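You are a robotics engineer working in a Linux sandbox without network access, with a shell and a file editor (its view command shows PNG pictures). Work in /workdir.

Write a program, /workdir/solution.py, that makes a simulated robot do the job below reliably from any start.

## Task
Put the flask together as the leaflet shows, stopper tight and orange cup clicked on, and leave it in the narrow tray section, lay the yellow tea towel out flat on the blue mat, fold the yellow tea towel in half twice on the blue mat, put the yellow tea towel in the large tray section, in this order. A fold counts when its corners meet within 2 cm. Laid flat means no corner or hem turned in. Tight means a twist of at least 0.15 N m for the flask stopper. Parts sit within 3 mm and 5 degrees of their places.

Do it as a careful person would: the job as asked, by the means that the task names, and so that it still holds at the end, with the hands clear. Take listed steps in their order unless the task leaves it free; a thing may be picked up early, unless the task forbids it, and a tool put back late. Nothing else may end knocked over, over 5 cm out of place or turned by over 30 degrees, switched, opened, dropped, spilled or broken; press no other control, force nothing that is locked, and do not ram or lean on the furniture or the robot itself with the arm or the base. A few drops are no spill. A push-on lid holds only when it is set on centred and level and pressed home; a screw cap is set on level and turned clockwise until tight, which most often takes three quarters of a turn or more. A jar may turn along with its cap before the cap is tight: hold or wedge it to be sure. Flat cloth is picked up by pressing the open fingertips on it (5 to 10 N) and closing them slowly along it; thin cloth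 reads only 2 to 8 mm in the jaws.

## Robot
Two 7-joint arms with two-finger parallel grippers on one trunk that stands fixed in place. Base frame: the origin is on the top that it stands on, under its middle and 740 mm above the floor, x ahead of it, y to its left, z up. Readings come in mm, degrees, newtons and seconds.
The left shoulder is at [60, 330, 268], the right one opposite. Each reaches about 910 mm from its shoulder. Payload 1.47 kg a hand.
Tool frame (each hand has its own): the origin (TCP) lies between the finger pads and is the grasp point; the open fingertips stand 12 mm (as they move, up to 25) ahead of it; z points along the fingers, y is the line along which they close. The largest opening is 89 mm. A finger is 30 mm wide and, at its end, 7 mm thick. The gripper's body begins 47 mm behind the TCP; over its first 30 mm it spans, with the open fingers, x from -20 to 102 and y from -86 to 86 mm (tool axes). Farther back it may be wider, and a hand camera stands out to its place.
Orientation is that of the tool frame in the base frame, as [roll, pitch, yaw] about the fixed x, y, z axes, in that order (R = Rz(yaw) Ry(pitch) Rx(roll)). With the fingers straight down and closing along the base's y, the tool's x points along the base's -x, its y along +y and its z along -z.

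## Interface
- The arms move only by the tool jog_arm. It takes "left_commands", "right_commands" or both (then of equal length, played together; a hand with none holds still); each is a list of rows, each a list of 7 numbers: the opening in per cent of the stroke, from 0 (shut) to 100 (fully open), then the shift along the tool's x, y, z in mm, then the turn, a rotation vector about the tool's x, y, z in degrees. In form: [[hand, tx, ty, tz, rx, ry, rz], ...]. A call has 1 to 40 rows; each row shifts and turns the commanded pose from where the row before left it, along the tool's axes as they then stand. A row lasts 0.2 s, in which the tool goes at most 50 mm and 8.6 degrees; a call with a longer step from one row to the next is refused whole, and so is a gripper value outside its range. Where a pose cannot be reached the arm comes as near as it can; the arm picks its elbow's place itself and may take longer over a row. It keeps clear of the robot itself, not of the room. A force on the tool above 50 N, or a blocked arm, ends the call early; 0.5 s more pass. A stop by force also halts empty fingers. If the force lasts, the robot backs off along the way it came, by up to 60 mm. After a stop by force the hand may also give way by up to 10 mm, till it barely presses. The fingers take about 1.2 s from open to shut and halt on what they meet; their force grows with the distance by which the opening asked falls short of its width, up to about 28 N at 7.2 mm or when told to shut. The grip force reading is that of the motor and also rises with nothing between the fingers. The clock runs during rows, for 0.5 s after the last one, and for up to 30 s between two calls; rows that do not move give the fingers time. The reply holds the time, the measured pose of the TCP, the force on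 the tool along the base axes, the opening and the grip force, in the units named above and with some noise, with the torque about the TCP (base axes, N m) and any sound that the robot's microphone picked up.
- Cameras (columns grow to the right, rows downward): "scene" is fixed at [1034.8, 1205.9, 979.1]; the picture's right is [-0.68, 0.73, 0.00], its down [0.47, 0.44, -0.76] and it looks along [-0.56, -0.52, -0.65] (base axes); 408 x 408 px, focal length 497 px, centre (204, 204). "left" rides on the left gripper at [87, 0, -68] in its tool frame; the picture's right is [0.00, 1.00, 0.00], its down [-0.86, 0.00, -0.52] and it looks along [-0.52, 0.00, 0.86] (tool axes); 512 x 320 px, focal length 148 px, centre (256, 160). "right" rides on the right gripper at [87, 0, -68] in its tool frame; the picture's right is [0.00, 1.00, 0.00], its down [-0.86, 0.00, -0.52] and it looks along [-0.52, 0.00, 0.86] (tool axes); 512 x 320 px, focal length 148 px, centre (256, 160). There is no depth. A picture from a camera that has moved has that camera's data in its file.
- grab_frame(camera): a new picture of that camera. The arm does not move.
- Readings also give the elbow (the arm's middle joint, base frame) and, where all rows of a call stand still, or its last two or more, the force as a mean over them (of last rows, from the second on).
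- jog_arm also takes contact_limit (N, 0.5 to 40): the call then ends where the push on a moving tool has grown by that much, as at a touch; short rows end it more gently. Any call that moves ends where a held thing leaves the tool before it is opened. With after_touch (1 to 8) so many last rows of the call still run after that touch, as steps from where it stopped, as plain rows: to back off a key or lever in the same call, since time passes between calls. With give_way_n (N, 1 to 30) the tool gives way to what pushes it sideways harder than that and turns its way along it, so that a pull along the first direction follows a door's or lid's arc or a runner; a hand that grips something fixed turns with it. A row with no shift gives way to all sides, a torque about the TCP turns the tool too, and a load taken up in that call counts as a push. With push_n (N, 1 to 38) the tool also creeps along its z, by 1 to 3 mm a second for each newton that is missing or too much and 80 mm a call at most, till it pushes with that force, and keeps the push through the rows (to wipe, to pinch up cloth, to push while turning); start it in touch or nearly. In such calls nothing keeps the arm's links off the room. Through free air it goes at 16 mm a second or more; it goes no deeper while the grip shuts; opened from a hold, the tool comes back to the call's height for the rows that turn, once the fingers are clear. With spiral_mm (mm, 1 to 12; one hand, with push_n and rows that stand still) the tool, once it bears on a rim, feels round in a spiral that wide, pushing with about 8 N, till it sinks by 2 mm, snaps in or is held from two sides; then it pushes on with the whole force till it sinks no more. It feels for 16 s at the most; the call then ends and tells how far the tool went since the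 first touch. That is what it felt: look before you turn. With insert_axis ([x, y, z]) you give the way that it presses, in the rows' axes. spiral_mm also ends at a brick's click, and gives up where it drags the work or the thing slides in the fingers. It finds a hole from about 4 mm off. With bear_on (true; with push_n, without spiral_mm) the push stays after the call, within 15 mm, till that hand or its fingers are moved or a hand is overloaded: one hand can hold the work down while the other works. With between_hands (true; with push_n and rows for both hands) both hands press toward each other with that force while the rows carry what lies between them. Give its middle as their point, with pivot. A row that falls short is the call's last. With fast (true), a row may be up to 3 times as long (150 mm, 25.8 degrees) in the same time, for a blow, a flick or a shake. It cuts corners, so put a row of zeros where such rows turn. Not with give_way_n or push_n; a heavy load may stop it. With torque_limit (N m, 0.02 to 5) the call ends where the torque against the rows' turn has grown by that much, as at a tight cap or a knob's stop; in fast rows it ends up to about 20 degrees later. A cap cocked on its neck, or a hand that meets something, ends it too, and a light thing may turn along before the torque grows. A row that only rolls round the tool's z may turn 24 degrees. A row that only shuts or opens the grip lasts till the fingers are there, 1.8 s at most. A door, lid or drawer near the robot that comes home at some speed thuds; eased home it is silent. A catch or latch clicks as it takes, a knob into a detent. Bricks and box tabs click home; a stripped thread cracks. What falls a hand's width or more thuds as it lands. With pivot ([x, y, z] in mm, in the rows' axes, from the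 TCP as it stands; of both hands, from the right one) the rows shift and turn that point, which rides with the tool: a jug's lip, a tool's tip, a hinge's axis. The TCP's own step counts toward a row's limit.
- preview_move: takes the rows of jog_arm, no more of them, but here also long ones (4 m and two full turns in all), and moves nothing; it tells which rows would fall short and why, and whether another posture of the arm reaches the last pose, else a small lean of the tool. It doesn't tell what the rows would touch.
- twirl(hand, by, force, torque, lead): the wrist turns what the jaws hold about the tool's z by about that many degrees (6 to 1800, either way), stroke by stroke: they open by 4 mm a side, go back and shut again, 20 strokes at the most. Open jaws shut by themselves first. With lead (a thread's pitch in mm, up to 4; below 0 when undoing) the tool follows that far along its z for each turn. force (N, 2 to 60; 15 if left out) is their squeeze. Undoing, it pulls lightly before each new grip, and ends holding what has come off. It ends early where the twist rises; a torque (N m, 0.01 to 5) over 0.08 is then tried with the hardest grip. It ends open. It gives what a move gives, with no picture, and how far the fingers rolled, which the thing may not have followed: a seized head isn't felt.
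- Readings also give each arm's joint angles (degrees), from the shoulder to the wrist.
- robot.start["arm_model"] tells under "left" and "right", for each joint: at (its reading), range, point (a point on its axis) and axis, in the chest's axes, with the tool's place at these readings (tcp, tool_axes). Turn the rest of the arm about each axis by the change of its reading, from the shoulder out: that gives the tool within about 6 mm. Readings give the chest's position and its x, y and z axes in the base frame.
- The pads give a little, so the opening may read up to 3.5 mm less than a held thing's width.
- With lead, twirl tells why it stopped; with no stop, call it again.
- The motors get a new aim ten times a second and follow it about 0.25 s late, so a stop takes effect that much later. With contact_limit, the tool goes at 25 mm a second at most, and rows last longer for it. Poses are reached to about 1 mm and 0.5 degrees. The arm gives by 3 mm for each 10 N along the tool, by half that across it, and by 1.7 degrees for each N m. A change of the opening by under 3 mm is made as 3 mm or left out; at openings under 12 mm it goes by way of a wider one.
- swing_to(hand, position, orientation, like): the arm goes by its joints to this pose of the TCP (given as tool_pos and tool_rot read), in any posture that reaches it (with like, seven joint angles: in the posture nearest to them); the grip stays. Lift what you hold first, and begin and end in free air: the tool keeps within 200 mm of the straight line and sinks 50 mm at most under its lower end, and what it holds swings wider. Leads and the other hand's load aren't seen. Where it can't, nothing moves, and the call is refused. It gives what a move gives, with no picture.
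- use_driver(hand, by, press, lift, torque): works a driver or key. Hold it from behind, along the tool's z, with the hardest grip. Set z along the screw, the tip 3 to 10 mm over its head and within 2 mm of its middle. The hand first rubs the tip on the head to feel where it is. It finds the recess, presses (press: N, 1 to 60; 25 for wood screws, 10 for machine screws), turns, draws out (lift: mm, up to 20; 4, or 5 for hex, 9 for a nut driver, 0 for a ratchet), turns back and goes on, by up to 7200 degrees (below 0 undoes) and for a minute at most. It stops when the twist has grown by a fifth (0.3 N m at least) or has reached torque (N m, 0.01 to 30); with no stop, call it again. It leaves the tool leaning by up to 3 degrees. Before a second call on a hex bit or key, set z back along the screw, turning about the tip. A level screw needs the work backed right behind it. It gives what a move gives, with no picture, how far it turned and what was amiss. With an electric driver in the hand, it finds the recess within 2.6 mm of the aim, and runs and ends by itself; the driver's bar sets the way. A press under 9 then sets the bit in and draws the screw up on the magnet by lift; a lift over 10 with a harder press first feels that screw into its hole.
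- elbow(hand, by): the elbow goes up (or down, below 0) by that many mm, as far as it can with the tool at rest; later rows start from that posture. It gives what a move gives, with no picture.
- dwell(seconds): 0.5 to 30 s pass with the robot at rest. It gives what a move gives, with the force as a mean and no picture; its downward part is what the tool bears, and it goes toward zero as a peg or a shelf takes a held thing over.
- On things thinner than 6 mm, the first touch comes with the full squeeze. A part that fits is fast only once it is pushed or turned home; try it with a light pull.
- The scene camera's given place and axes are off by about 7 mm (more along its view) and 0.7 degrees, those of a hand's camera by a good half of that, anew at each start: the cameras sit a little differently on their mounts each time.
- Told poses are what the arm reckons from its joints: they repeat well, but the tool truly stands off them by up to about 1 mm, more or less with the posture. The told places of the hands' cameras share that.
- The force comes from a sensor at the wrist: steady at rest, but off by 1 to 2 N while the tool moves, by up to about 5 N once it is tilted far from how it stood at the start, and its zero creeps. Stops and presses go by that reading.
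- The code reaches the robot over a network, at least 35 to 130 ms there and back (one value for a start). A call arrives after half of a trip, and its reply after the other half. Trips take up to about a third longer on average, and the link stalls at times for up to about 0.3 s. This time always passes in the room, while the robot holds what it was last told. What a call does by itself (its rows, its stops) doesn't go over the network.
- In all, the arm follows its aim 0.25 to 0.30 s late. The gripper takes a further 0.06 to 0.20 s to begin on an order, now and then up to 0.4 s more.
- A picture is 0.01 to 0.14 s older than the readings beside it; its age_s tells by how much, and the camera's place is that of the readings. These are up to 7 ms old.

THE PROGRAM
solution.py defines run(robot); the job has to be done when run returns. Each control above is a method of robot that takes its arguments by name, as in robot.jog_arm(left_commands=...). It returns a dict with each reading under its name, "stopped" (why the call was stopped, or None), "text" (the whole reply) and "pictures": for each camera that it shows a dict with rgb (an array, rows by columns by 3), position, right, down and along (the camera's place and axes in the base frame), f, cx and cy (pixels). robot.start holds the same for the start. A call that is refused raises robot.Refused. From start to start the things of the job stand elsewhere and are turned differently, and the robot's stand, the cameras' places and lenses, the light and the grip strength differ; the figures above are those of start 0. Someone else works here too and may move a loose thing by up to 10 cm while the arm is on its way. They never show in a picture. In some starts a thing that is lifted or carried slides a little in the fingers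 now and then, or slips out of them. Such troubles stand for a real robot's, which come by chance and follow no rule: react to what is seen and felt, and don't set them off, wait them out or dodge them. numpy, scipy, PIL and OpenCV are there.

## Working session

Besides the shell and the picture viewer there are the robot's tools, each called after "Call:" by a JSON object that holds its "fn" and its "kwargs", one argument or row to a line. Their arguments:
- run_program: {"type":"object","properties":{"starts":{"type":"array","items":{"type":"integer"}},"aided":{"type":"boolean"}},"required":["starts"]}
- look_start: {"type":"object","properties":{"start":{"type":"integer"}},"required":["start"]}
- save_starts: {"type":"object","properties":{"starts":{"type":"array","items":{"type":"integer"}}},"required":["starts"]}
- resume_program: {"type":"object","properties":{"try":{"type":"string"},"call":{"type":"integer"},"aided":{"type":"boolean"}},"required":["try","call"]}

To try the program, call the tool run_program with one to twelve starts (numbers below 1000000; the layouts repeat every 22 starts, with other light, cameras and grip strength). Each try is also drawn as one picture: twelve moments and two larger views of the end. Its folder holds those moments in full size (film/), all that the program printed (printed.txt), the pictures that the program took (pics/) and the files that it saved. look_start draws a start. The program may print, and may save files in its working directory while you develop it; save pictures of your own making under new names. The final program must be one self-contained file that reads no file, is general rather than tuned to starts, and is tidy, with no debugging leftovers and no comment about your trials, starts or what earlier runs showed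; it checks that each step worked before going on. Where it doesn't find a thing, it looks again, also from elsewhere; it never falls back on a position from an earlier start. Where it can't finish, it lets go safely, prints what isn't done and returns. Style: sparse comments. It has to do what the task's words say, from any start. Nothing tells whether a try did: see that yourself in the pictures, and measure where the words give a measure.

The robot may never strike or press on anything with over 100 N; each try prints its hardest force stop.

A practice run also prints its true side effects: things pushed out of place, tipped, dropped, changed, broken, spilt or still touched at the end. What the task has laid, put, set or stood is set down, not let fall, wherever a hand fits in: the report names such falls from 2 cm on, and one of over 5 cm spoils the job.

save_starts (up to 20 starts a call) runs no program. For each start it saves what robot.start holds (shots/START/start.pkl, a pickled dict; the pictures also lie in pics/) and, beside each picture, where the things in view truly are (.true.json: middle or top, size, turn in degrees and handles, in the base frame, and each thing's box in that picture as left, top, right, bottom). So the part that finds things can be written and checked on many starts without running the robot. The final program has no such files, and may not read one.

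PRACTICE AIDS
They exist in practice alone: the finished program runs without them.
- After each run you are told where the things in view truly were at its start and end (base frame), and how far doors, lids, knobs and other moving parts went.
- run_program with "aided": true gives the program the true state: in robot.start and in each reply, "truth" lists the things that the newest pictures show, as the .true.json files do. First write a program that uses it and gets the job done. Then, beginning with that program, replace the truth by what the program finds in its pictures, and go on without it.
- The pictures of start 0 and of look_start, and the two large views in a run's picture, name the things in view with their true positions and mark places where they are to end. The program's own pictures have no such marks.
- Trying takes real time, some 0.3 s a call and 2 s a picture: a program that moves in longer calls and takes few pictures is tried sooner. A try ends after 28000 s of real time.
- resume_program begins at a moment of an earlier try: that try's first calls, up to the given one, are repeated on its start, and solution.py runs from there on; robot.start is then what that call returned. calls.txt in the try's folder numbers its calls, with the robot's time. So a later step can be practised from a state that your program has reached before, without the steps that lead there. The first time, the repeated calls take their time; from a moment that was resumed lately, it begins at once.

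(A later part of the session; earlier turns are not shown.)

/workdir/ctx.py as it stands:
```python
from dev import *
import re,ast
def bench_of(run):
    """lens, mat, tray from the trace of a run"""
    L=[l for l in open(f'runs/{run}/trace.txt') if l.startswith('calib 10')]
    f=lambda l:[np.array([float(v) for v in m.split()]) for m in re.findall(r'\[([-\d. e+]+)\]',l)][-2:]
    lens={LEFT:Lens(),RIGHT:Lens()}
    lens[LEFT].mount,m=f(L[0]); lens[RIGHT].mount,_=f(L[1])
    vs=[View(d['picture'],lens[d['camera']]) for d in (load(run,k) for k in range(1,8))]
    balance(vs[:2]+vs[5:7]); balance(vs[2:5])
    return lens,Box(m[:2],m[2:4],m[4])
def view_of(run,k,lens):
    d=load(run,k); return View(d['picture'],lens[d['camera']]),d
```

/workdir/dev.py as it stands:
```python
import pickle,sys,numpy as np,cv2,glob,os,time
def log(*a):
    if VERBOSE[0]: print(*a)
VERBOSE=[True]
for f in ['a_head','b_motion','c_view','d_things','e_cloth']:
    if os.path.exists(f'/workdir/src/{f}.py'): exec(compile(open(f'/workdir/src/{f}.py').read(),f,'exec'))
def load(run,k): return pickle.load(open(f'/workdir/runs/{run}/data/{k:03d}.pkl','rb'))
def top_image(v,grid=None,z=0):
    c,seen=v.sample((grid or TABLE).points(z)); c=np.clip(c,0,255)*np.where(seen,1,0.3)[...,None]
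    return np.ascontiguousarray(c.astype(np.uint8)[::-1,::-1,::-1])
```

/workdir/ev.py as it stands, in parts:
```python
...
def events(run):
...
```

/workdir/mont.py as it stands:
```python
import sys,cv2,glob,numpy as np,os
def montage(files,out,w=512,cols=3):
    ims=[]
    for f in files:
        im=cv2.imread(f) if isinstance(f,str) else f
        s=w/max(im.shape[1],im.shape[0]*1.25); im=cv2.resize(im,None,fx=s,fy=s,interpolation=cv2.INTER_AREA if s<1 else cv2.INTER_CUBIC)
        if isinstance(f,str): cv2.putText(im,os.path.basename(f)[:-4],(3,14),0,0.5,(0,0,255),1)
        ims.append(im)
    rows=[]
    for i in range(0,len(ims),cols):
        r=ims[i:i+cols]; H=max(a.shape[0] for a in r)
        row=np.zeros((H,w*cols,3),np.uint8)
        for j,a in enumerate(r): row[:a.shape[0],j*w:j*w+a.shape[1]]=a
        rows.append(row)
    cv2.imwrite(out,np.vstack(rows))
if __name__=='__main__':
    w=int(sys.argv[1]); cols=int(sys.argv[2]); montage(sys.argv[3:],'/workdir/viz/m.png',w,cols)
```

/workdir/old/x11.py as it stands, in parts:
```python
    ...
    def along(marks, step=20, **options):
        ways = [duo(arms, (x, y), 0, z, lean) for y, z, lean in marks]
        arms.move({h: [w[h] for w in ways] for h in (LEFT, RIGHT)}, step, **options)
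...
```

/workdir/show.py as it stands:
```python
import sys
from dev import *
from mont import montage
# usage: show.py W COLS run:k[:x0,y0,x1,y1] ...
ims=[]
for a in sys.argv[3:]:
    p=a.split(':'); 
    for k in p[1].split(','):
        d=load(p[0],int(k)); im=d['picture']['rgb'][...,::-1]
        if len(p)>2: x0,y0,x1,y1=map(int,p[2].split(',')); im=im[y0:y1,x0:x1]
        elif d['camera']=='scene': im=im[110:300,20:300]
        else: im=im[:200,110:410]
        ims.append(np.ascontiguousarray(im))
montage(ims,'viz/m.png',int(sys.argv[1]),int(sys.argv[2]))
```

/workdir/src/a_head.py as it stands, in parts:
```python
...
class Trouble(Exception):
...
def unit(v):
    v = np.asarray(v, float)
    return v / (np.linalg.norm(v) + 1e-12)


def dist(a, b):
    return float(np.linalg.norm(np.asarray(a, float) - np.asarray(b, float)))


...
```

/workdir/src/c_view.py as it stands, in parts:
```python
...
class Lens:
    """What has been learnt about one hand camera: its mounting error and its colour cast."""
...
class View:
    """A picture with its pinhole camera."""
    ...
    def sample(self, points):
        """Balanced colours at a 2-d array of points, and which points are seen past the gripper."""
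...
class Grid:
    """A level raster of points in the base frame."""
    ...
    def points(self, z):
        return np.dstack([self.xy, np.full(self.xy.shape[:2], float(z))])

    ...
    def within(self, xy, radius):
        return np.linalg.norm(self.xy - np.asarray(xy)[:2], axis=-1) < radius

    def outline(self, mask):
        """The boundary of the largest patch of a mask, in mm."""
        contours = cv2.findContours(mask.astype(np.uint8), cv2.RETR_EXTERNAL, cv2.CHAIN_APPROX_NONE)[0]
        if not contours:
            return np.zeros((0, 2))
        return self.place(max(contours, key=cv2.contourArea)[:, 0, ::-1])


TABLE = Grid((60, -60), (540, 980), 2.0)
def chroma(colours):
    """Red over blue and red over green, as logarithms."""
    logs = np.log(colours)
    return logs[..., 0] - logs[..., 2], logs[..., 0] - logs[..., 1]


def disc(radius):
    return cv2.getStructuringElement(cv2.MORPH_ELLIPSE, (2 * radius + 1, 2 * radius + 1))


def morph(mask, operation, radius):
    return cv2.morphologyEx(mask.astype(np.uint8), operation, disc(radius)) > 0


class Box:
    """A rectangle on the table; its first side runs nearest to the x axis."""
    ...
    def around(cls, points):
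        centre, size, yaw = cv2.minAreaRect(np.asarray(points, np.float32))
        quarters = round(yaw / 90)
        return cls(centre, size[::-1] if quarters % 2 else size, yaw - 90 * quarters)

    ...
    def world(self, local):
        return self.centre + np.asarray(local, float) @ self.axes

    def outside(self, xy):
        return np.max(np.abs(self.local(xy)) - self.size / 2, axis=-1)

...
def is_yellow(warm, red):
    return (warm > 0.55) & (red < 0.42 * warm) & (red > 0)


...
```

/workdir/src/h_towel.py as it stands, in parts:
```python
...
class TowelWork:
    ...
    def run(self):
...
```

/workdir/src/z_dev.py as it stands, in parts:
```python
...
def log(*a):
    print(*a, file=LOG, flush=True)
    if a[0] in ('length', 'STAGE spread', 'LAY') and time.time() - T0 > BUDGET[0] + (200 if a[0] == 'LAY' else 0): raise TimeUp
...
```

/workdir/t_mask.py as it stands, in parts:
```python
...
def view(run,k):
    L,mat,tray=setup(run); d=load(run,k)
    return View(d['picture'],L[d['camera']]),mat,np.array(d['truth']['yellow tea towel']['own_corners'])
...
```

```bash
cd /workdir && cp src/e_cloth.py old/e_cloth_056.py && cat > src/e_cloth.py <<'E'


# ---------------------------------------------------------------- the towel in pictures

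TOWEL = np.array([292.0, 434.0])
CORNERS = list(product((-1, 1), repeat=2))


def is_cream(warm, red):
    return (warm > 0.1) & (red < 0.42 * warm + 0.03) & (red > -0.05)


def towel_mask(view, mat, z=3):
    colours, seen = view.sample(TABLE.points(z))
    warm, red = chroma(colours)
    seen &= (TABLE.xy[..., 0] < mat.corner((1, 0))[0] + 55) & (TABLE.xy[..., 1] < 925)
    yellow = morph(is_yellow(warm, red) & seen, cv2.MORPH_OPEN, 1)
    pale = is_cream(warm, red) | ((mat.outside(TABLE.xy) < -6) & (warm > -0.07) & (red > -0.13))
    near = morph(yellow, cv2.MORPH_DILATE, 12)
    mask = morph(morph(yellow, cv2.MORPH_CLOSE, 4) | (pale & near & seen), cv2.MORPH_OPEN, 1)
    return largest_patch(mask, yellow)


def largest_patch(mask, weight):
    labels, count = ndimage.label(mask)
    sizes = ndimage.sum(weight, labels, range(1, count + 2))
    return ndimage.binary_fill_holes(labels == 1 + np.argmax(sizes))


class Shape:
    """The towel's silhouette."""

    def __init__(self, grid, mask):
        self.mask, self.cells, self.outline = mask, grid.xy[mask], grid.outline(mask)
        self.area = len(self.cells) * grid.cell ** 2
        if self.area < 4000:
            raise Trouble('the towel is not in sight')
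        self.centre, self.box = self.cells.mean(0), Box.around(self.outline)

    def farthest(self, xy):
        return self.outline[np.argmax(np.linalg.norm(self.outline - xy, axis=1))]

    def extreme(self, toward):
        return self.outline[np.argmax(self.outline @ np.asarray(toward, float))]

    def corner(self, signs):
        """The cloth's corner that belongs to a corner of its box."""
        return self.extreme(np.asarray(signs) @ self.box.axes)


class Heap(Shape):
    """The towel in any state, roughly, from one view."""

    def __init__(self, view, mat, z=3):
        super().__init__(TABLE, towel_mask(view, mat, z))
        self.view, self.z = view, z

    def looks_like(self, size):
        return (np.abs(self.box.size - size - 6).max() < 22 and self.area > 0.93 * size.prod()
                and abs(self.box.yaw) < 10)

    def inward(self, xy, radius=55):
        """The direction from a point of the outline into the cloth."""
        return unit(self.cells[np.linalg.norm(self.cells - xy, axis=1) < radius].mean(0) - xy)

    def corners(self, radius=60, sharpest=0.42):
        """Points of the outline with little cloth about them."""
        kernel = disc(round(radius / TABLE.cell)).astype(np.float32)
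        cover = cv2.filter2D(self.mask.astype(np.float32), -1, kernel / kernel.sum(), borderType=cv2.BORDER_CONSTANT)
        cover = cover[tuple(np.round((self.outline - TABLE.low) / TABLE.cell).astype(int).T)]
        found = []
        for i in np.argsort(cover):
            if cover[i] < sharpest and all(dist(self.outline[i], xy) > 1.5 * radius for xy in found):
                found.append(self.outline[i])
        return found

    def runs_along(self, xy, angle, radius=45):
        """How well the checks on top at a place run along and across a heading, from -1 to 1."""
        grid = Grid(xy - radius, xy + radius, 2.0)
        warm = cv2.GaussianBlur(chroma(self.view.sample(grid.points(self.z))[0])[0], (0, 0), 1)
        dx, dy = np.gradient(warm)
        weight = (dx * dx + dy * dy) * grid.within(xy, radius)
        return float(np.average(np.cos(4 * (np.arctan2(dy, dx) - np.radians(angle))), weights=weight + 1e-12))


class Sheet(Shape):
    """The flat or folded towel, to the millimetre, each part from the view most nearly above it."""

    def __init__(self, views, rough, z):
        grid = Grid(rough.centre - rough.size / 2 - 45, rough.centre + rough.size / 2 + 45, 1.0)
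        colours, seen = zip(*[view.sample(grid.points(z)) for view in views])
        away = [np.linalg.norm(grid.xy - view.told_origin[:2], axis=-1) + 1e3 * ~s for view, s in zip(views, seen)]
        lit = [self.bright(c) for c in colours]
        nearest = np.argmin(away, axis=0)
        mask = morph(np.choose(nearest, lit) & (rough.outside(grid.xy) < 12), cv2.MORPH_OPEN, 2)
        super().__init__(grid, largest_patch(mask, mask))
        self.spans = [self.spans_along(axis) for axis in np.argsort(self.box.size)]
        inside = morph(self.mask, cv2.MORPH_ERODE, 6)
        self.flaps = float(np.choose(nearest, [self.slant(c, inside & s) for c, s in zip(colours, seen)]).max())

    @staticmethod
    def bright(colours):
        """Yellow and cream are equally bright in red, and far brighter than the mat or the tray."""
        red, (warm, _) = colours[..., 0], chroma(colours)
        level = ndimage.maximum_filter(ndimage.uniform_filter(red, 7), 31)
        return (red > 0.64 * level) & (red > 0.5 * np.median(red[is_yellow(*chroma(colours))])) & (warm > 0.03)

    def spans_along(self, axis):
        """The least and the greatest extent of the cloth along an axis of its box."""
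        stations = self.box.local(self.cells)[:, 1 - axis]
        reach = self.box.size[1 - axis] / 2 - 20
        counts = np.histogram(stations, np.arange(-reach, reach, 6.0))[0] / 6.0
        return counts.min(), counts.max()

    def slant(self, colours, inside):
        """How strongly edges run askew to the checks, as they do round a flap."""
        gradient = np.stack(np.gradient(cv2.GaussianBlur(np.log(colours), (0, 0), 1.2), axis=(0, 1)), -1)
        gradient = gradient @ self.box.axes.T
        askew = ndimage.gaussian_filter(gradient.prod(-1).sum(-1) * inside, 6)
        return np.abs(askew) / np.square(gradient).sum((-2, -1))[inside].mean()

    def square_corner(self, signs):
        """Where the two hems that run toward a corner of the box would meet."""
        local = self.box.local(self.outline) * signs
        short = self.box.size / 2 - local
        meet = self.box.size / 2
        for axis in (0, 1):
            on_hem = (short[:, axis] < 40) & (short[:, 1 - axis] > 45) & (short[:, 1 - axis] < 100)
            if on_hem.any():
                meet[axis] = np.median(local[on_hem, axis])
        return self.box.world(meet * signs)

    def gap(self, signs):
        """How much cloth is missing at a corner."""
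        return float((self.square_corner(signs) - self.corner(signs)) @ unit(np.asarray(signs) @ self.box.axes))

    def fits(self, width, length):
        """Whether the cloth keeps within a range of widths and one of lengths, with no flap on it."""
        return self.flaps < 0.78 and all(low <= least and most <= high
                                         for (least, most), (low, high) in zip(self.spans, (width, length)))
E
cat > t_flat.py <<'E'
from ctx import *
import ev
VERBOSE[0]=False
def desc(s): return 'w %d %d l %d %d flaps %.2f gaps %s'%(*s.spans[0],*s.spans[1],s.flaps,[round(s.gap(c)) for c in CORNERS])
for path in sorted(glob.glob('runs/056*')):
    E=ev.events(path); run=path[5:]; lens=None; T=[]; st=None
    for i,e in enumerate(E):
        if e[0]=='T': T.append(e)
        if e[0]=='note' and 'hems' in e[1] and sys.argv[1]=='flat':
            if lens is None: lens,mat=bench_of(run)
            vs=[view_of(run,t[1],lens)[0] for t in T[-3:]]
            s=Sheet(vs,Heap(vs[0],mat).box,3)
            c=T[-1][2]; d=[dist(c[i,:2],c[j,:2]) for i,j in((0,1),(2,3),(1,2),(3,0),(0,2),(1,3))]
            print(run[-2:],T[-3][1],'%.2f'%T[-1][3],[round(x) for x in d],desc(s))
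        if e[0]=='STAGE' and 'fold2' in e[1] and sys.argv[1]=='strip':
            if lens is None: lens,mat=bench_of(run)
            k=T[-1][1]; vs=[view_of(run,k+j,lens)[0] for j in range(3)]
            s=Sheet(vs[1:],Heap(vs[0],mat).box,5)
            c=T[-1][2]; d=sorted(dist(c[i,:2],c[j,:2]) for i in range(4) for j in range(i))
            print(run[-2:],k,[round(x) for x in d[:2]],desc(s),s.box.centre.round(),mat.centre.round())
if sys.argv[1]=='packet':
  for o in sorted(pickle.load(open('viz/set.pkl','rb')),key=lambda o:o['m']):
    if o['m']>70: continue
    lens=Lens(); lens.mount,lens.gain=o['mount'],o['gain']
    v=View(o['pic'],lens); mat=Box(*o['mat']); z=13 if o['tray'] else 8
    s=Sheet([v],Heap(v,mat,z).box,z)
    if s.flaps<0.9: print(o['run'][-2:],o['k'],'T' if o['tray'] else 'M','m%d'%o['m'],desc(s))
E
python3 t_flat.py flat; python3 t_flat.py strip
```

```text
57 44 0.95 [278, 255, 424, 419, 526, 470] w 256 289 l 421 444 flaps 0.37 gaps [-4, 17, 9, 4]
57 57 0.97 [286, 235, 428, 412, 513, 474] w 268 294 l 422 440 flaps 0.44 gaps [-1, 3, 21, 4]
57 60 0.98 [287, 256, 429, 428, 513, 500] w 279 295 l 436 444 flaps 0.33 gaps [-1, 2, 12, 3]
59 34 0.97 [267, 268, 415, 428, 524, 474] w 278 292 l 429 439 flaps 0.36 gaps [1, -4, 1, 21]
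59 37 0.97 [282, 268, 428, 428, 524, 494] w 282 292 l 431 439 flaps 0.35 gaps [1, -4, 1, 8]
59 62 0.95 [287, 285, 429, 420, 523, 501] w 284 291 l 427 436 flaps 0.40 gaps [-1, 5, 7, 1]
60 38 0.98 [279, 285, 424, 420, 520, 495] w 277 295 l 435 439 flaps 0.40 gaps [-2, 2, 5, 11]
60 41 0.99 [287, 285, 430, 420, 520, 505] w 277 295 l 434 438 flaps 0.40 gaps [-2, 1, 4, 4]
60 72 0.96 [290, 287, 428, 429, 521, 512] w 284 297 l 429 436 flaps 0.36 gaps [1, -3, 0, 9]
61 35 1.00 [295, 293, 433, 436, 524, 525] w 290 298 l 435 444 flaps 0.36 gaps [-1, -1, 3, 3]
61 52 1.00 [287, 293, 435, 427, 521, 519] w 292 300 l 437 444 flaps 0.37 gaps [2, 0, 9, 3]
62 42 1.00 [292, 294, 431, 433, 523, 521] w 287 295 l 434 443 flaps 0.37 gaps [-1, -2, 2, 4]
62 75 0.95 [259, 280, 423, 430, 513, 496] w 269 290 l 433 439 flaps 0.37 gaps [1, -5, 5, 5]
62 94 0.98 [290, 279, 432, 419, 526, 497] w 286 295 l 429 438 flaps 0.54 gaps [-4, 6, 5, 3]
63 31 0.97 [268, 275, 425, 433, 511, 505] w 273 296 l 426 438 flaps 0.38 gaps [0, 9, 3, 3]
63 51 0.97 [274, 281, 435, 421, 510, 510] w 277 294 l 433 444 flaps 0.36 gaps [8, 3, 5, 2]
63 71 0.94 [267, 277, 405, 422, 509, 481] w 267 288 l 420 436 flaps 0.66 gaps [-1, 1, 3, 8]
64 50 0.99 [289, 286, 435, 422, 516, 516] w 293 298 l 436 439 flaps 0.34 gaps [-2, 0, 5, 8]
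65 37 0.99 [296, 296, 433, 437, 527, 526] w 292 297 l 432 441 flaps 0.37 gaps [-3, 1, 1, 2]
65 64 0.97 [269, 267, 428, 435, 510, 506] w 279 286 l 423 442 flaps 0.36 gaps [0, -1, 4, 3]
66 31 0.98 [270, 293, 430, 437, 525, 509] w 283 292 l 432 515 flaps 0.33 gaps [1, -5, 2, 1]
66 47 0.99 [292, 267, 436, 412, 524, 491] w 277 297 l 429 439 flaps 0.35 gaps [16, -5, 1, 5]
66 50 0.99 [292, 268, 436, 411, 524, 490] w 278 297 l 428 439 flaps 0.36 gaps [17, -5, 1, 4]
66 55 0.97 [293, 265, 435, 427, 522, 505] w 280 290 l 432 440 flaps 0.34 gaps [3, -7, 4, 3]
67 32 0.97 [289, 280, 426, 434, 514, 517] w 281 291 l 434 440 flaps 0.37 gaps [-2, 3, 2, 4]
67 52 0.96 [292, 282, 436, 423, 524, 509] w 282 292 l 432 441 flaps 0.48 gaps [-3, 5, 5, 2]
67 70 0.96 [268, 250, 432, 423, 516, 483] w 278 329 l 436 511 flaps 0.40 gaps [-4, 5, 13, 3]
67 73 0.96 [268, 256, 432, 431, 516, 494] w 281 290 l 436 442 flaps 0.39 gaps [-3, 4, 11, 4]
68 31 1.00 [292, 295, 435, 430, 521, 524] w 291 297 l 433 437 flaps 0.29 gaps [-1, 1, 3, 4]
59 40 [5, 16] w 144 150 l 436 439 flaps 0.46 gaps [-1, -2, 2, 1] [371. 335.] [267. 328.]
59 65 [8, 13] w 146 150 l 436 438 flaps 0.61 gaps [-2, -1, 3, 1] [370. 334.] [267. 328.]
60 44 [1, 8] w 143 151 l 436 439 flaps 0.42 gaps [-2, 10, 5, 1] [368. 335.] [267. 327.]
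60 75 [5, 12] w 144 149 l 414 438 flaps 0.45 gaps [6, -2, 5, 3] [366. 333.] [267. 327.]
61 38 [2, 4] w 149 152 l 438 440 flaps 0.46 gaps [-1, 0, 2, 2] [371. 335.] [267. 326.]
61 55 [4, 12] w 141 153 l 439 442 flaps 0.91 gaps [9, -1, 4, 4] [368. 331.] [267. 326.]
62 45 [2, 5] w 145 173 l 436 512 flaps 0.46 gaps [-1, -2, 5, 3] [369. 335.] [267. 328.]
62 78 [4, 8] w 137 151 l 438 442 flaps 0.66 gaps [-1, 11, 9, 6] [367. 338.] [267. 328.]
62 97 [12, 15] w 143 151 l 437 440 flaps 1.48 gaps [9, -1, 3, 5] [369. 333.] [267. 328.]
63 34 [3, 3] w 147 152 l 436 439 flaps 0.47 gaps [-1, -1, 2, 4] [370. 285.] [268. 279.]
63 54 [2, 5] w 136 149 l 436 439 flaps 0.53 gaps [-1, -1, 3, 1] [369. 285.] [268. 279.]
63 74 [17, 19] w 143 149 l 435 439 flaps 0.52 gaps [-2, -3, 3, 3] [370. 284.] [268. 279.]
64 53 [7, 9] w 149 153 l 438 513 flaps 0.47 gaps [5, -1, 4, 4] [371. 335.] [268. 327.]
65 40 [1, 2] w 148 152 l 436 438 flaps 0.49 gaps [-1, -1, 3, 2] [369. 336.] [266. 327.]
65 67 [1, 13] w 145 172 l 436 509 flaps 0.48 gaps [-2, -2, 4, 6] [368. 336.] [266. 327.]
66 34 [2, 4] w 145 172 l 437 439 flaps 0.36 gaps [-2, -1, 3, 4] [370. 337.] [268. 327.]
66 58 [1, 3] w 141 174 l 435 437 flaps 0.38 gaps [-2, -2, 2, 3] [370. 335.] [268. 327.]
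67 35 [2, 6] w 148 153 l 437 438 flaps 0.37 gaps [-1, -1, 4, 4] [372. 285.] [269. 278.]
67 55 [4, 11] w 146 150 l 435 441 flaps 0.60 gaps [-1, -1, 5, 3] [371. 286.] [269. 278.]
67 76 [4, 14] w 146 151 l 437 440 flaps 0.36 gaps [-1, -1, 4, 1] [371. 284.] [269. 278.]
68 34 [4, 7] w 146 150 l 435 437 flaps 0.44 gaps [-2, -1, 4, 3] [370. 336.] [268. 327.]
```

```bash
cd /workdir && python3 - <<'E'
p='src/e_cloth.py'; s=open(p).read()
a=s.index("        stations = self.box.local(self.cells)"); b=s.index("    def slant(")
s=s[:a]+'''        along, stations = self.box.local(self.cells).T[[axis, 1 - axis]]
        reach = self.box.size[1 - axis] / 2 - 16
        extents = [np.ptp(along[np.abs(stations - s) < 2]) + 1 for s in np.arange(-reach, reach, 4)]
        return min(extents), max(extents)

'''+s[b:]
open(p,'w').write(s)
s=open('t_flat.py').read()
s=s.replace("[round(x) for x in d],desc(s))","[round(x) for x in d],desc(s),[round(dist(s.corner(a),s.corner(b))) for a,b in (((-1,-1),(1,1)),((-1,1),(1,-1)))],round(s.area/TOWEL.prod(),3))")
open('t_flat.py','w').write(s)
E
python3 t_flat.py flat | awk '$11>=279'; python3 t_flat.py packet; python3 show.py 500 3 056_start61:56,57 056_start62:98,99,95,96
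```

```text
59 37 0.97 [282, 268, 428, 428, 524, 494] w 282 292 l 431 440 flaps 0.35 gaps [1, -4, 1, 8] [512, 522] 0.989
59 62 0.95 [287, 285, 429, 420, 523, 501] w 284 292 l 424 437 flaps 0.40 gaps [-1, 5, 7, 1] [523, 501] 0.982
60 72 0.96 [290, 287, 428, 429, 521, 512] w 284 298 l 429 436 flaps 0.36 gaps [1, -3, 0, 9] [513, 524] 0.993
61 35 1.00 [295, 293, 433, 436, 524, 525] w 291 298 l 435 445 flaps 0.36 gaps [-1, -1, 3, 3] [524, 525] 1.021
61 52 1.00 [287, 293, 435, 427, 521, 519] w 292 300 l 437 443 flaps 0.37 gaps [2, 0, 9, 3] [527, 519] 1.028
62 42 1.00 [292, 294, 431, 433, 523, 521] w 287 296 l 434 444 flaps 0.37 gaps [-1, -2, 2, 4] [523, 526] 1.011
62 94 0.98 [290, 279, 432, 419, 526, 497] w 286 296 l 429 440 flaps 0.54 gaps [-4, 6, 5, 3] [524, 511] 1.002
64 50 0.99 [289, 286, 435, 422, 516, 516] w 293 298 l 436 439 flaps 0.34 gaps [-2, 0, 5, 8] [519, 522] 1.018
65 37 0.99 [296, 296, 433, 437, 527, 526] w 292 297 l 432 442 flaps 0.37 gaps [-3, 1, 1, 2] [525, 524] 1.015
65 64 0.97 [269, 267, 428, 435, 510, 506] w 279 287 l 417 444 flaps 0.36 gaps [0, -1, 4, 3] [518, 518] 0.977
66 31 0.98 [270, 293, 430, 437, 525, 509] w 283 294 l 431 442 flaps 0.33 gaps [1, -5, 2, 1] [519, 522] 0.99
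66 55 0.97 [293, 265, 435, 427, 522, 505] w 281 290 l 432 442 flaps 0.34 gaps [3, -7, 4, 3] [513, 520] 0.982
67 32 0.97 [289, 280, 426, 434, 514, 517] w 281 292 l 431 441 flaps 0.37 gaps [-2, 3, 2, 4] [520, 518] 0.992
67 52 0.96 [292, 282, 436, 423, 524, 509] w 282 293 l 432 442 flaps 0.48 gaps [-3, 5, 5, 2] [526, 510] 0.987
67 73 0.96 [268, 256, 432, 431, 516, 494] w 281 290 l 437 442 flaps 0.39 gaps [-3, 4, 11, 4] [523, 508] 0.99
68 31 1.00 [292, 295, 435, 430, 521, 524] w 292 297 l 433 438 flaps 0.29 gaps [-1, 1, 3, 4] [522, 522] 1.013
67 61 M m6 w 147 154 l 219 224 flaps 0.52 gaps [0, 1, 2, 4]
62 58 M m7 w 133 153 l 194 224 flaps 0.41 gaps [-1, -4, 6, 4]
67 60 M m7 w 146 153 l 219 223 flaps 0.60 gaps [0, 1, 3, 6]
65 49 M m8 w 121 151 l 191 219 flaps 0.39 gaps [0, 5, 8, 7]
65 45 M m8 w 142 152 l 216 219 flaps 0.35 gaps [2, -3, 0, 0]
65 46 M m8 w 144 152 l 215 218 flaps 0.36 gaps [2, -2, -1, 0]
60 50 M m11 w 126 154 l 188 229 flaps 0.38 gaps [-1, 4, 0, 2]
59 74 M m12 w 142 152 l 207 218 flaps 0.30 gaps [-2, 0, 1, 3]
60 49 M m13 w 127 154 l 160 227 flaps 0.40 gaps [0, 4, 0, 3]
62 106 M m13 w 138 159 l 193 222 flaps 0.51 gaps [-2, 5, 5, 10]
59 75 M m14 w 142 152 l 208 218 flaps 0.25 gaps [-2, 0, 1, 1]
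63 79 M m14 w 141 151 l 214 217 flaps 0.31 gaps [1, -2, 0, 3]
63 80 M m14 w 143 151 l 214 217 flaps 0.34 gaps [1, -3, 0, 3]
62 50 M m15 w 147 151 l 218 222 flaps 0.35 gaps [0, -1, 1, 5]
62 51 M m15 w 146 151 l 218 223 flaps 0.27 gaps [0, -1, 1, 5]
59 71 M m15 w 146 151 l 215 219 flaps 0.46 gaps [1, -3, -1, 1]
63 87 M m15 w 133 154 l 190 211 flaps 0.56 gaps [-1, 1, 1, 12]
60 53 M m15 w 147 157 l 210 223 flaps 0.29 gaps [5, -7, -2, 1]
63 60 M m15 w 144 155 l 213 225 flaps 0.66 gaps [-4, -5, 0, 5]
62 107 M m15 w 140 159 l 197 221 flaps 0.48 gaps [-3, 4, 4, 5]
67 82 M m16 w 140 152 l 215 228 flaps 0.37 gaps [-1, 2, 0, 7]
63 83 M m16 w 142 154 l 204 210 flaps 0.45 gaps [-3, -4, 1, 4]
63 84 M m16 w 141 154 l 203 208 flaps 0.42 gaps [-3, -4, 1, 3]
60 54 M m17 w 147 157 l 210 226 flaps 0.38 gaps [4, -6, -1, 1]
62 59 M m17 w 143 154 l 208 225 flaps 0.36 gaps [-1, 3, 6, 7]
62 62 M m17 w 143 153 l 208 224 flaps 0.39 gaps [-1, 3, 6, 7]
68 48 M m18 w 146 154 l 197 216 flaps 0.26 gaps [1, 3, 3, 5]
68 51 M m18 w 146 154 l 197 215 flaps 0.28 gaps [1, 3, 3, 5]
68 44 M m18 w 148 153 l 211 217 flaps 0.30 gaps [-3, 3, 3, 3]
62 55 M m19 w 139 158 l 198 216 flaps 0.37 gaps [-2, 1, 3, 3]
68 39 M m19 w 146 153 l 216 218 flaps 0.49 gaps [0, -3, 0, 5]
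68 40 M m19 w 146 153 l 216 218 flaps 0.39 gaps [1, -3, 0, 5]
68 43 M m19 w 147 152 l 211 218 flaps 0.34 gaps [-2, 2, 2, 2]
63 59 M m19 w 144 155 l 210 226 flaps 0.57 gaps [-3, -5, -1, 5]
62 110 M m20 w 143 156 l 199 226 flaps 0.40 gaps [0, -2, 8, 5]
62 54 M m20 w 138 158 l 198 216 flaps 0.39 gaps [-2, 1, 3, 3]
61 61 M m21 w 147 154 l 220 222 flaps 0.47 gaps [3, -2, 3, 5]
59 70 M m21 w 145 151 l 215 219 flaps 0.46 gaps [1, -3, -1, 1]
62 111 M m21 w 147 157 l 204 226 flaps 0.37 gaps [-1, 1, 9, -1]
62 114 M m21 w 146 156 l 204 226 flaps 0.38 gaps [-1, 1, 8, 0]
62 102 M m21 w 128 155 l 204 227 flaps 0.33 gaps [-1, 7, 1, 17]
62 103 M m21 w 148 155 l 217 227 flaps 0.54 gaps [-1, 8, 0, 10]
68 47 M m21 w 144 154 l 199 216 flaps 0.35 gaps [1, 3, 3, 2]
60 57 M m23 w 150 163 l 195 220 flaps 0.33 gaps [1, 0, 2, -3]
61 60 M m26 w 146 154 l 220 222 flaps 0.52 gaps [3, -2, 4, 5]
64 58 M m27 w 141 157 l 228 236 flaps 0.42 gaps [4, 8, 0, 7]
64 59 M m27 w 140 157 l 228 237 flaps 0.41 gaps [4, 9, -1, 7]
63 88 M m27 w 120 154 l 191 214 flaps 0.77 gaps [1, 1, 1, 8]
60 58 M m28 w 145 159 l 203 221 flaps 0.29 gaps [0, 1, 1, -4]
67 64 M m28 w 148 155 l 218 224 flaps 0.30 gaps [-1, 4, 7, 0]
60 81 M m29 w 141 152 l 189 229 flaps 0.82 gaps [3, -7, -1, -1]
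65 50 M m29 w 132 150 l 203 221 flaps 0.34 gaps [1, 7, 8, 6]
67 65 M m29 w 147 155 l 217 224 flaps 0.27 gaps [-2, 4, 6, -1]
67 40 M m30 w 147 166 l 221 232 flaps 0.33 gaps [-2, -4, 1, 5]
67 41 M m30 w 147 166 l 221 232 flaps 0.34 gaps [-2, -3, 2, 5]
68 54 T m31 w 147 183 l 196 227 flaps 0.33 gaps [-17, 6, 4, -8]
60 80 M m31 w 141 152 l 188 229 flaps 0.84 gaps [3, -8, -1, 1]
68 55 T m32 w 148 184 l 196 224 flaps 0.44 gaps [-17, 7, 5, -4]
63 64 M m33 w 148 155 l 211 222 flaps 0.33 gaps [-1, -7, 4, 5]
63 63 M m35 w 146 156 l 206 222 flaps 0.34 gaps [-1, -10, 4, 6]
```

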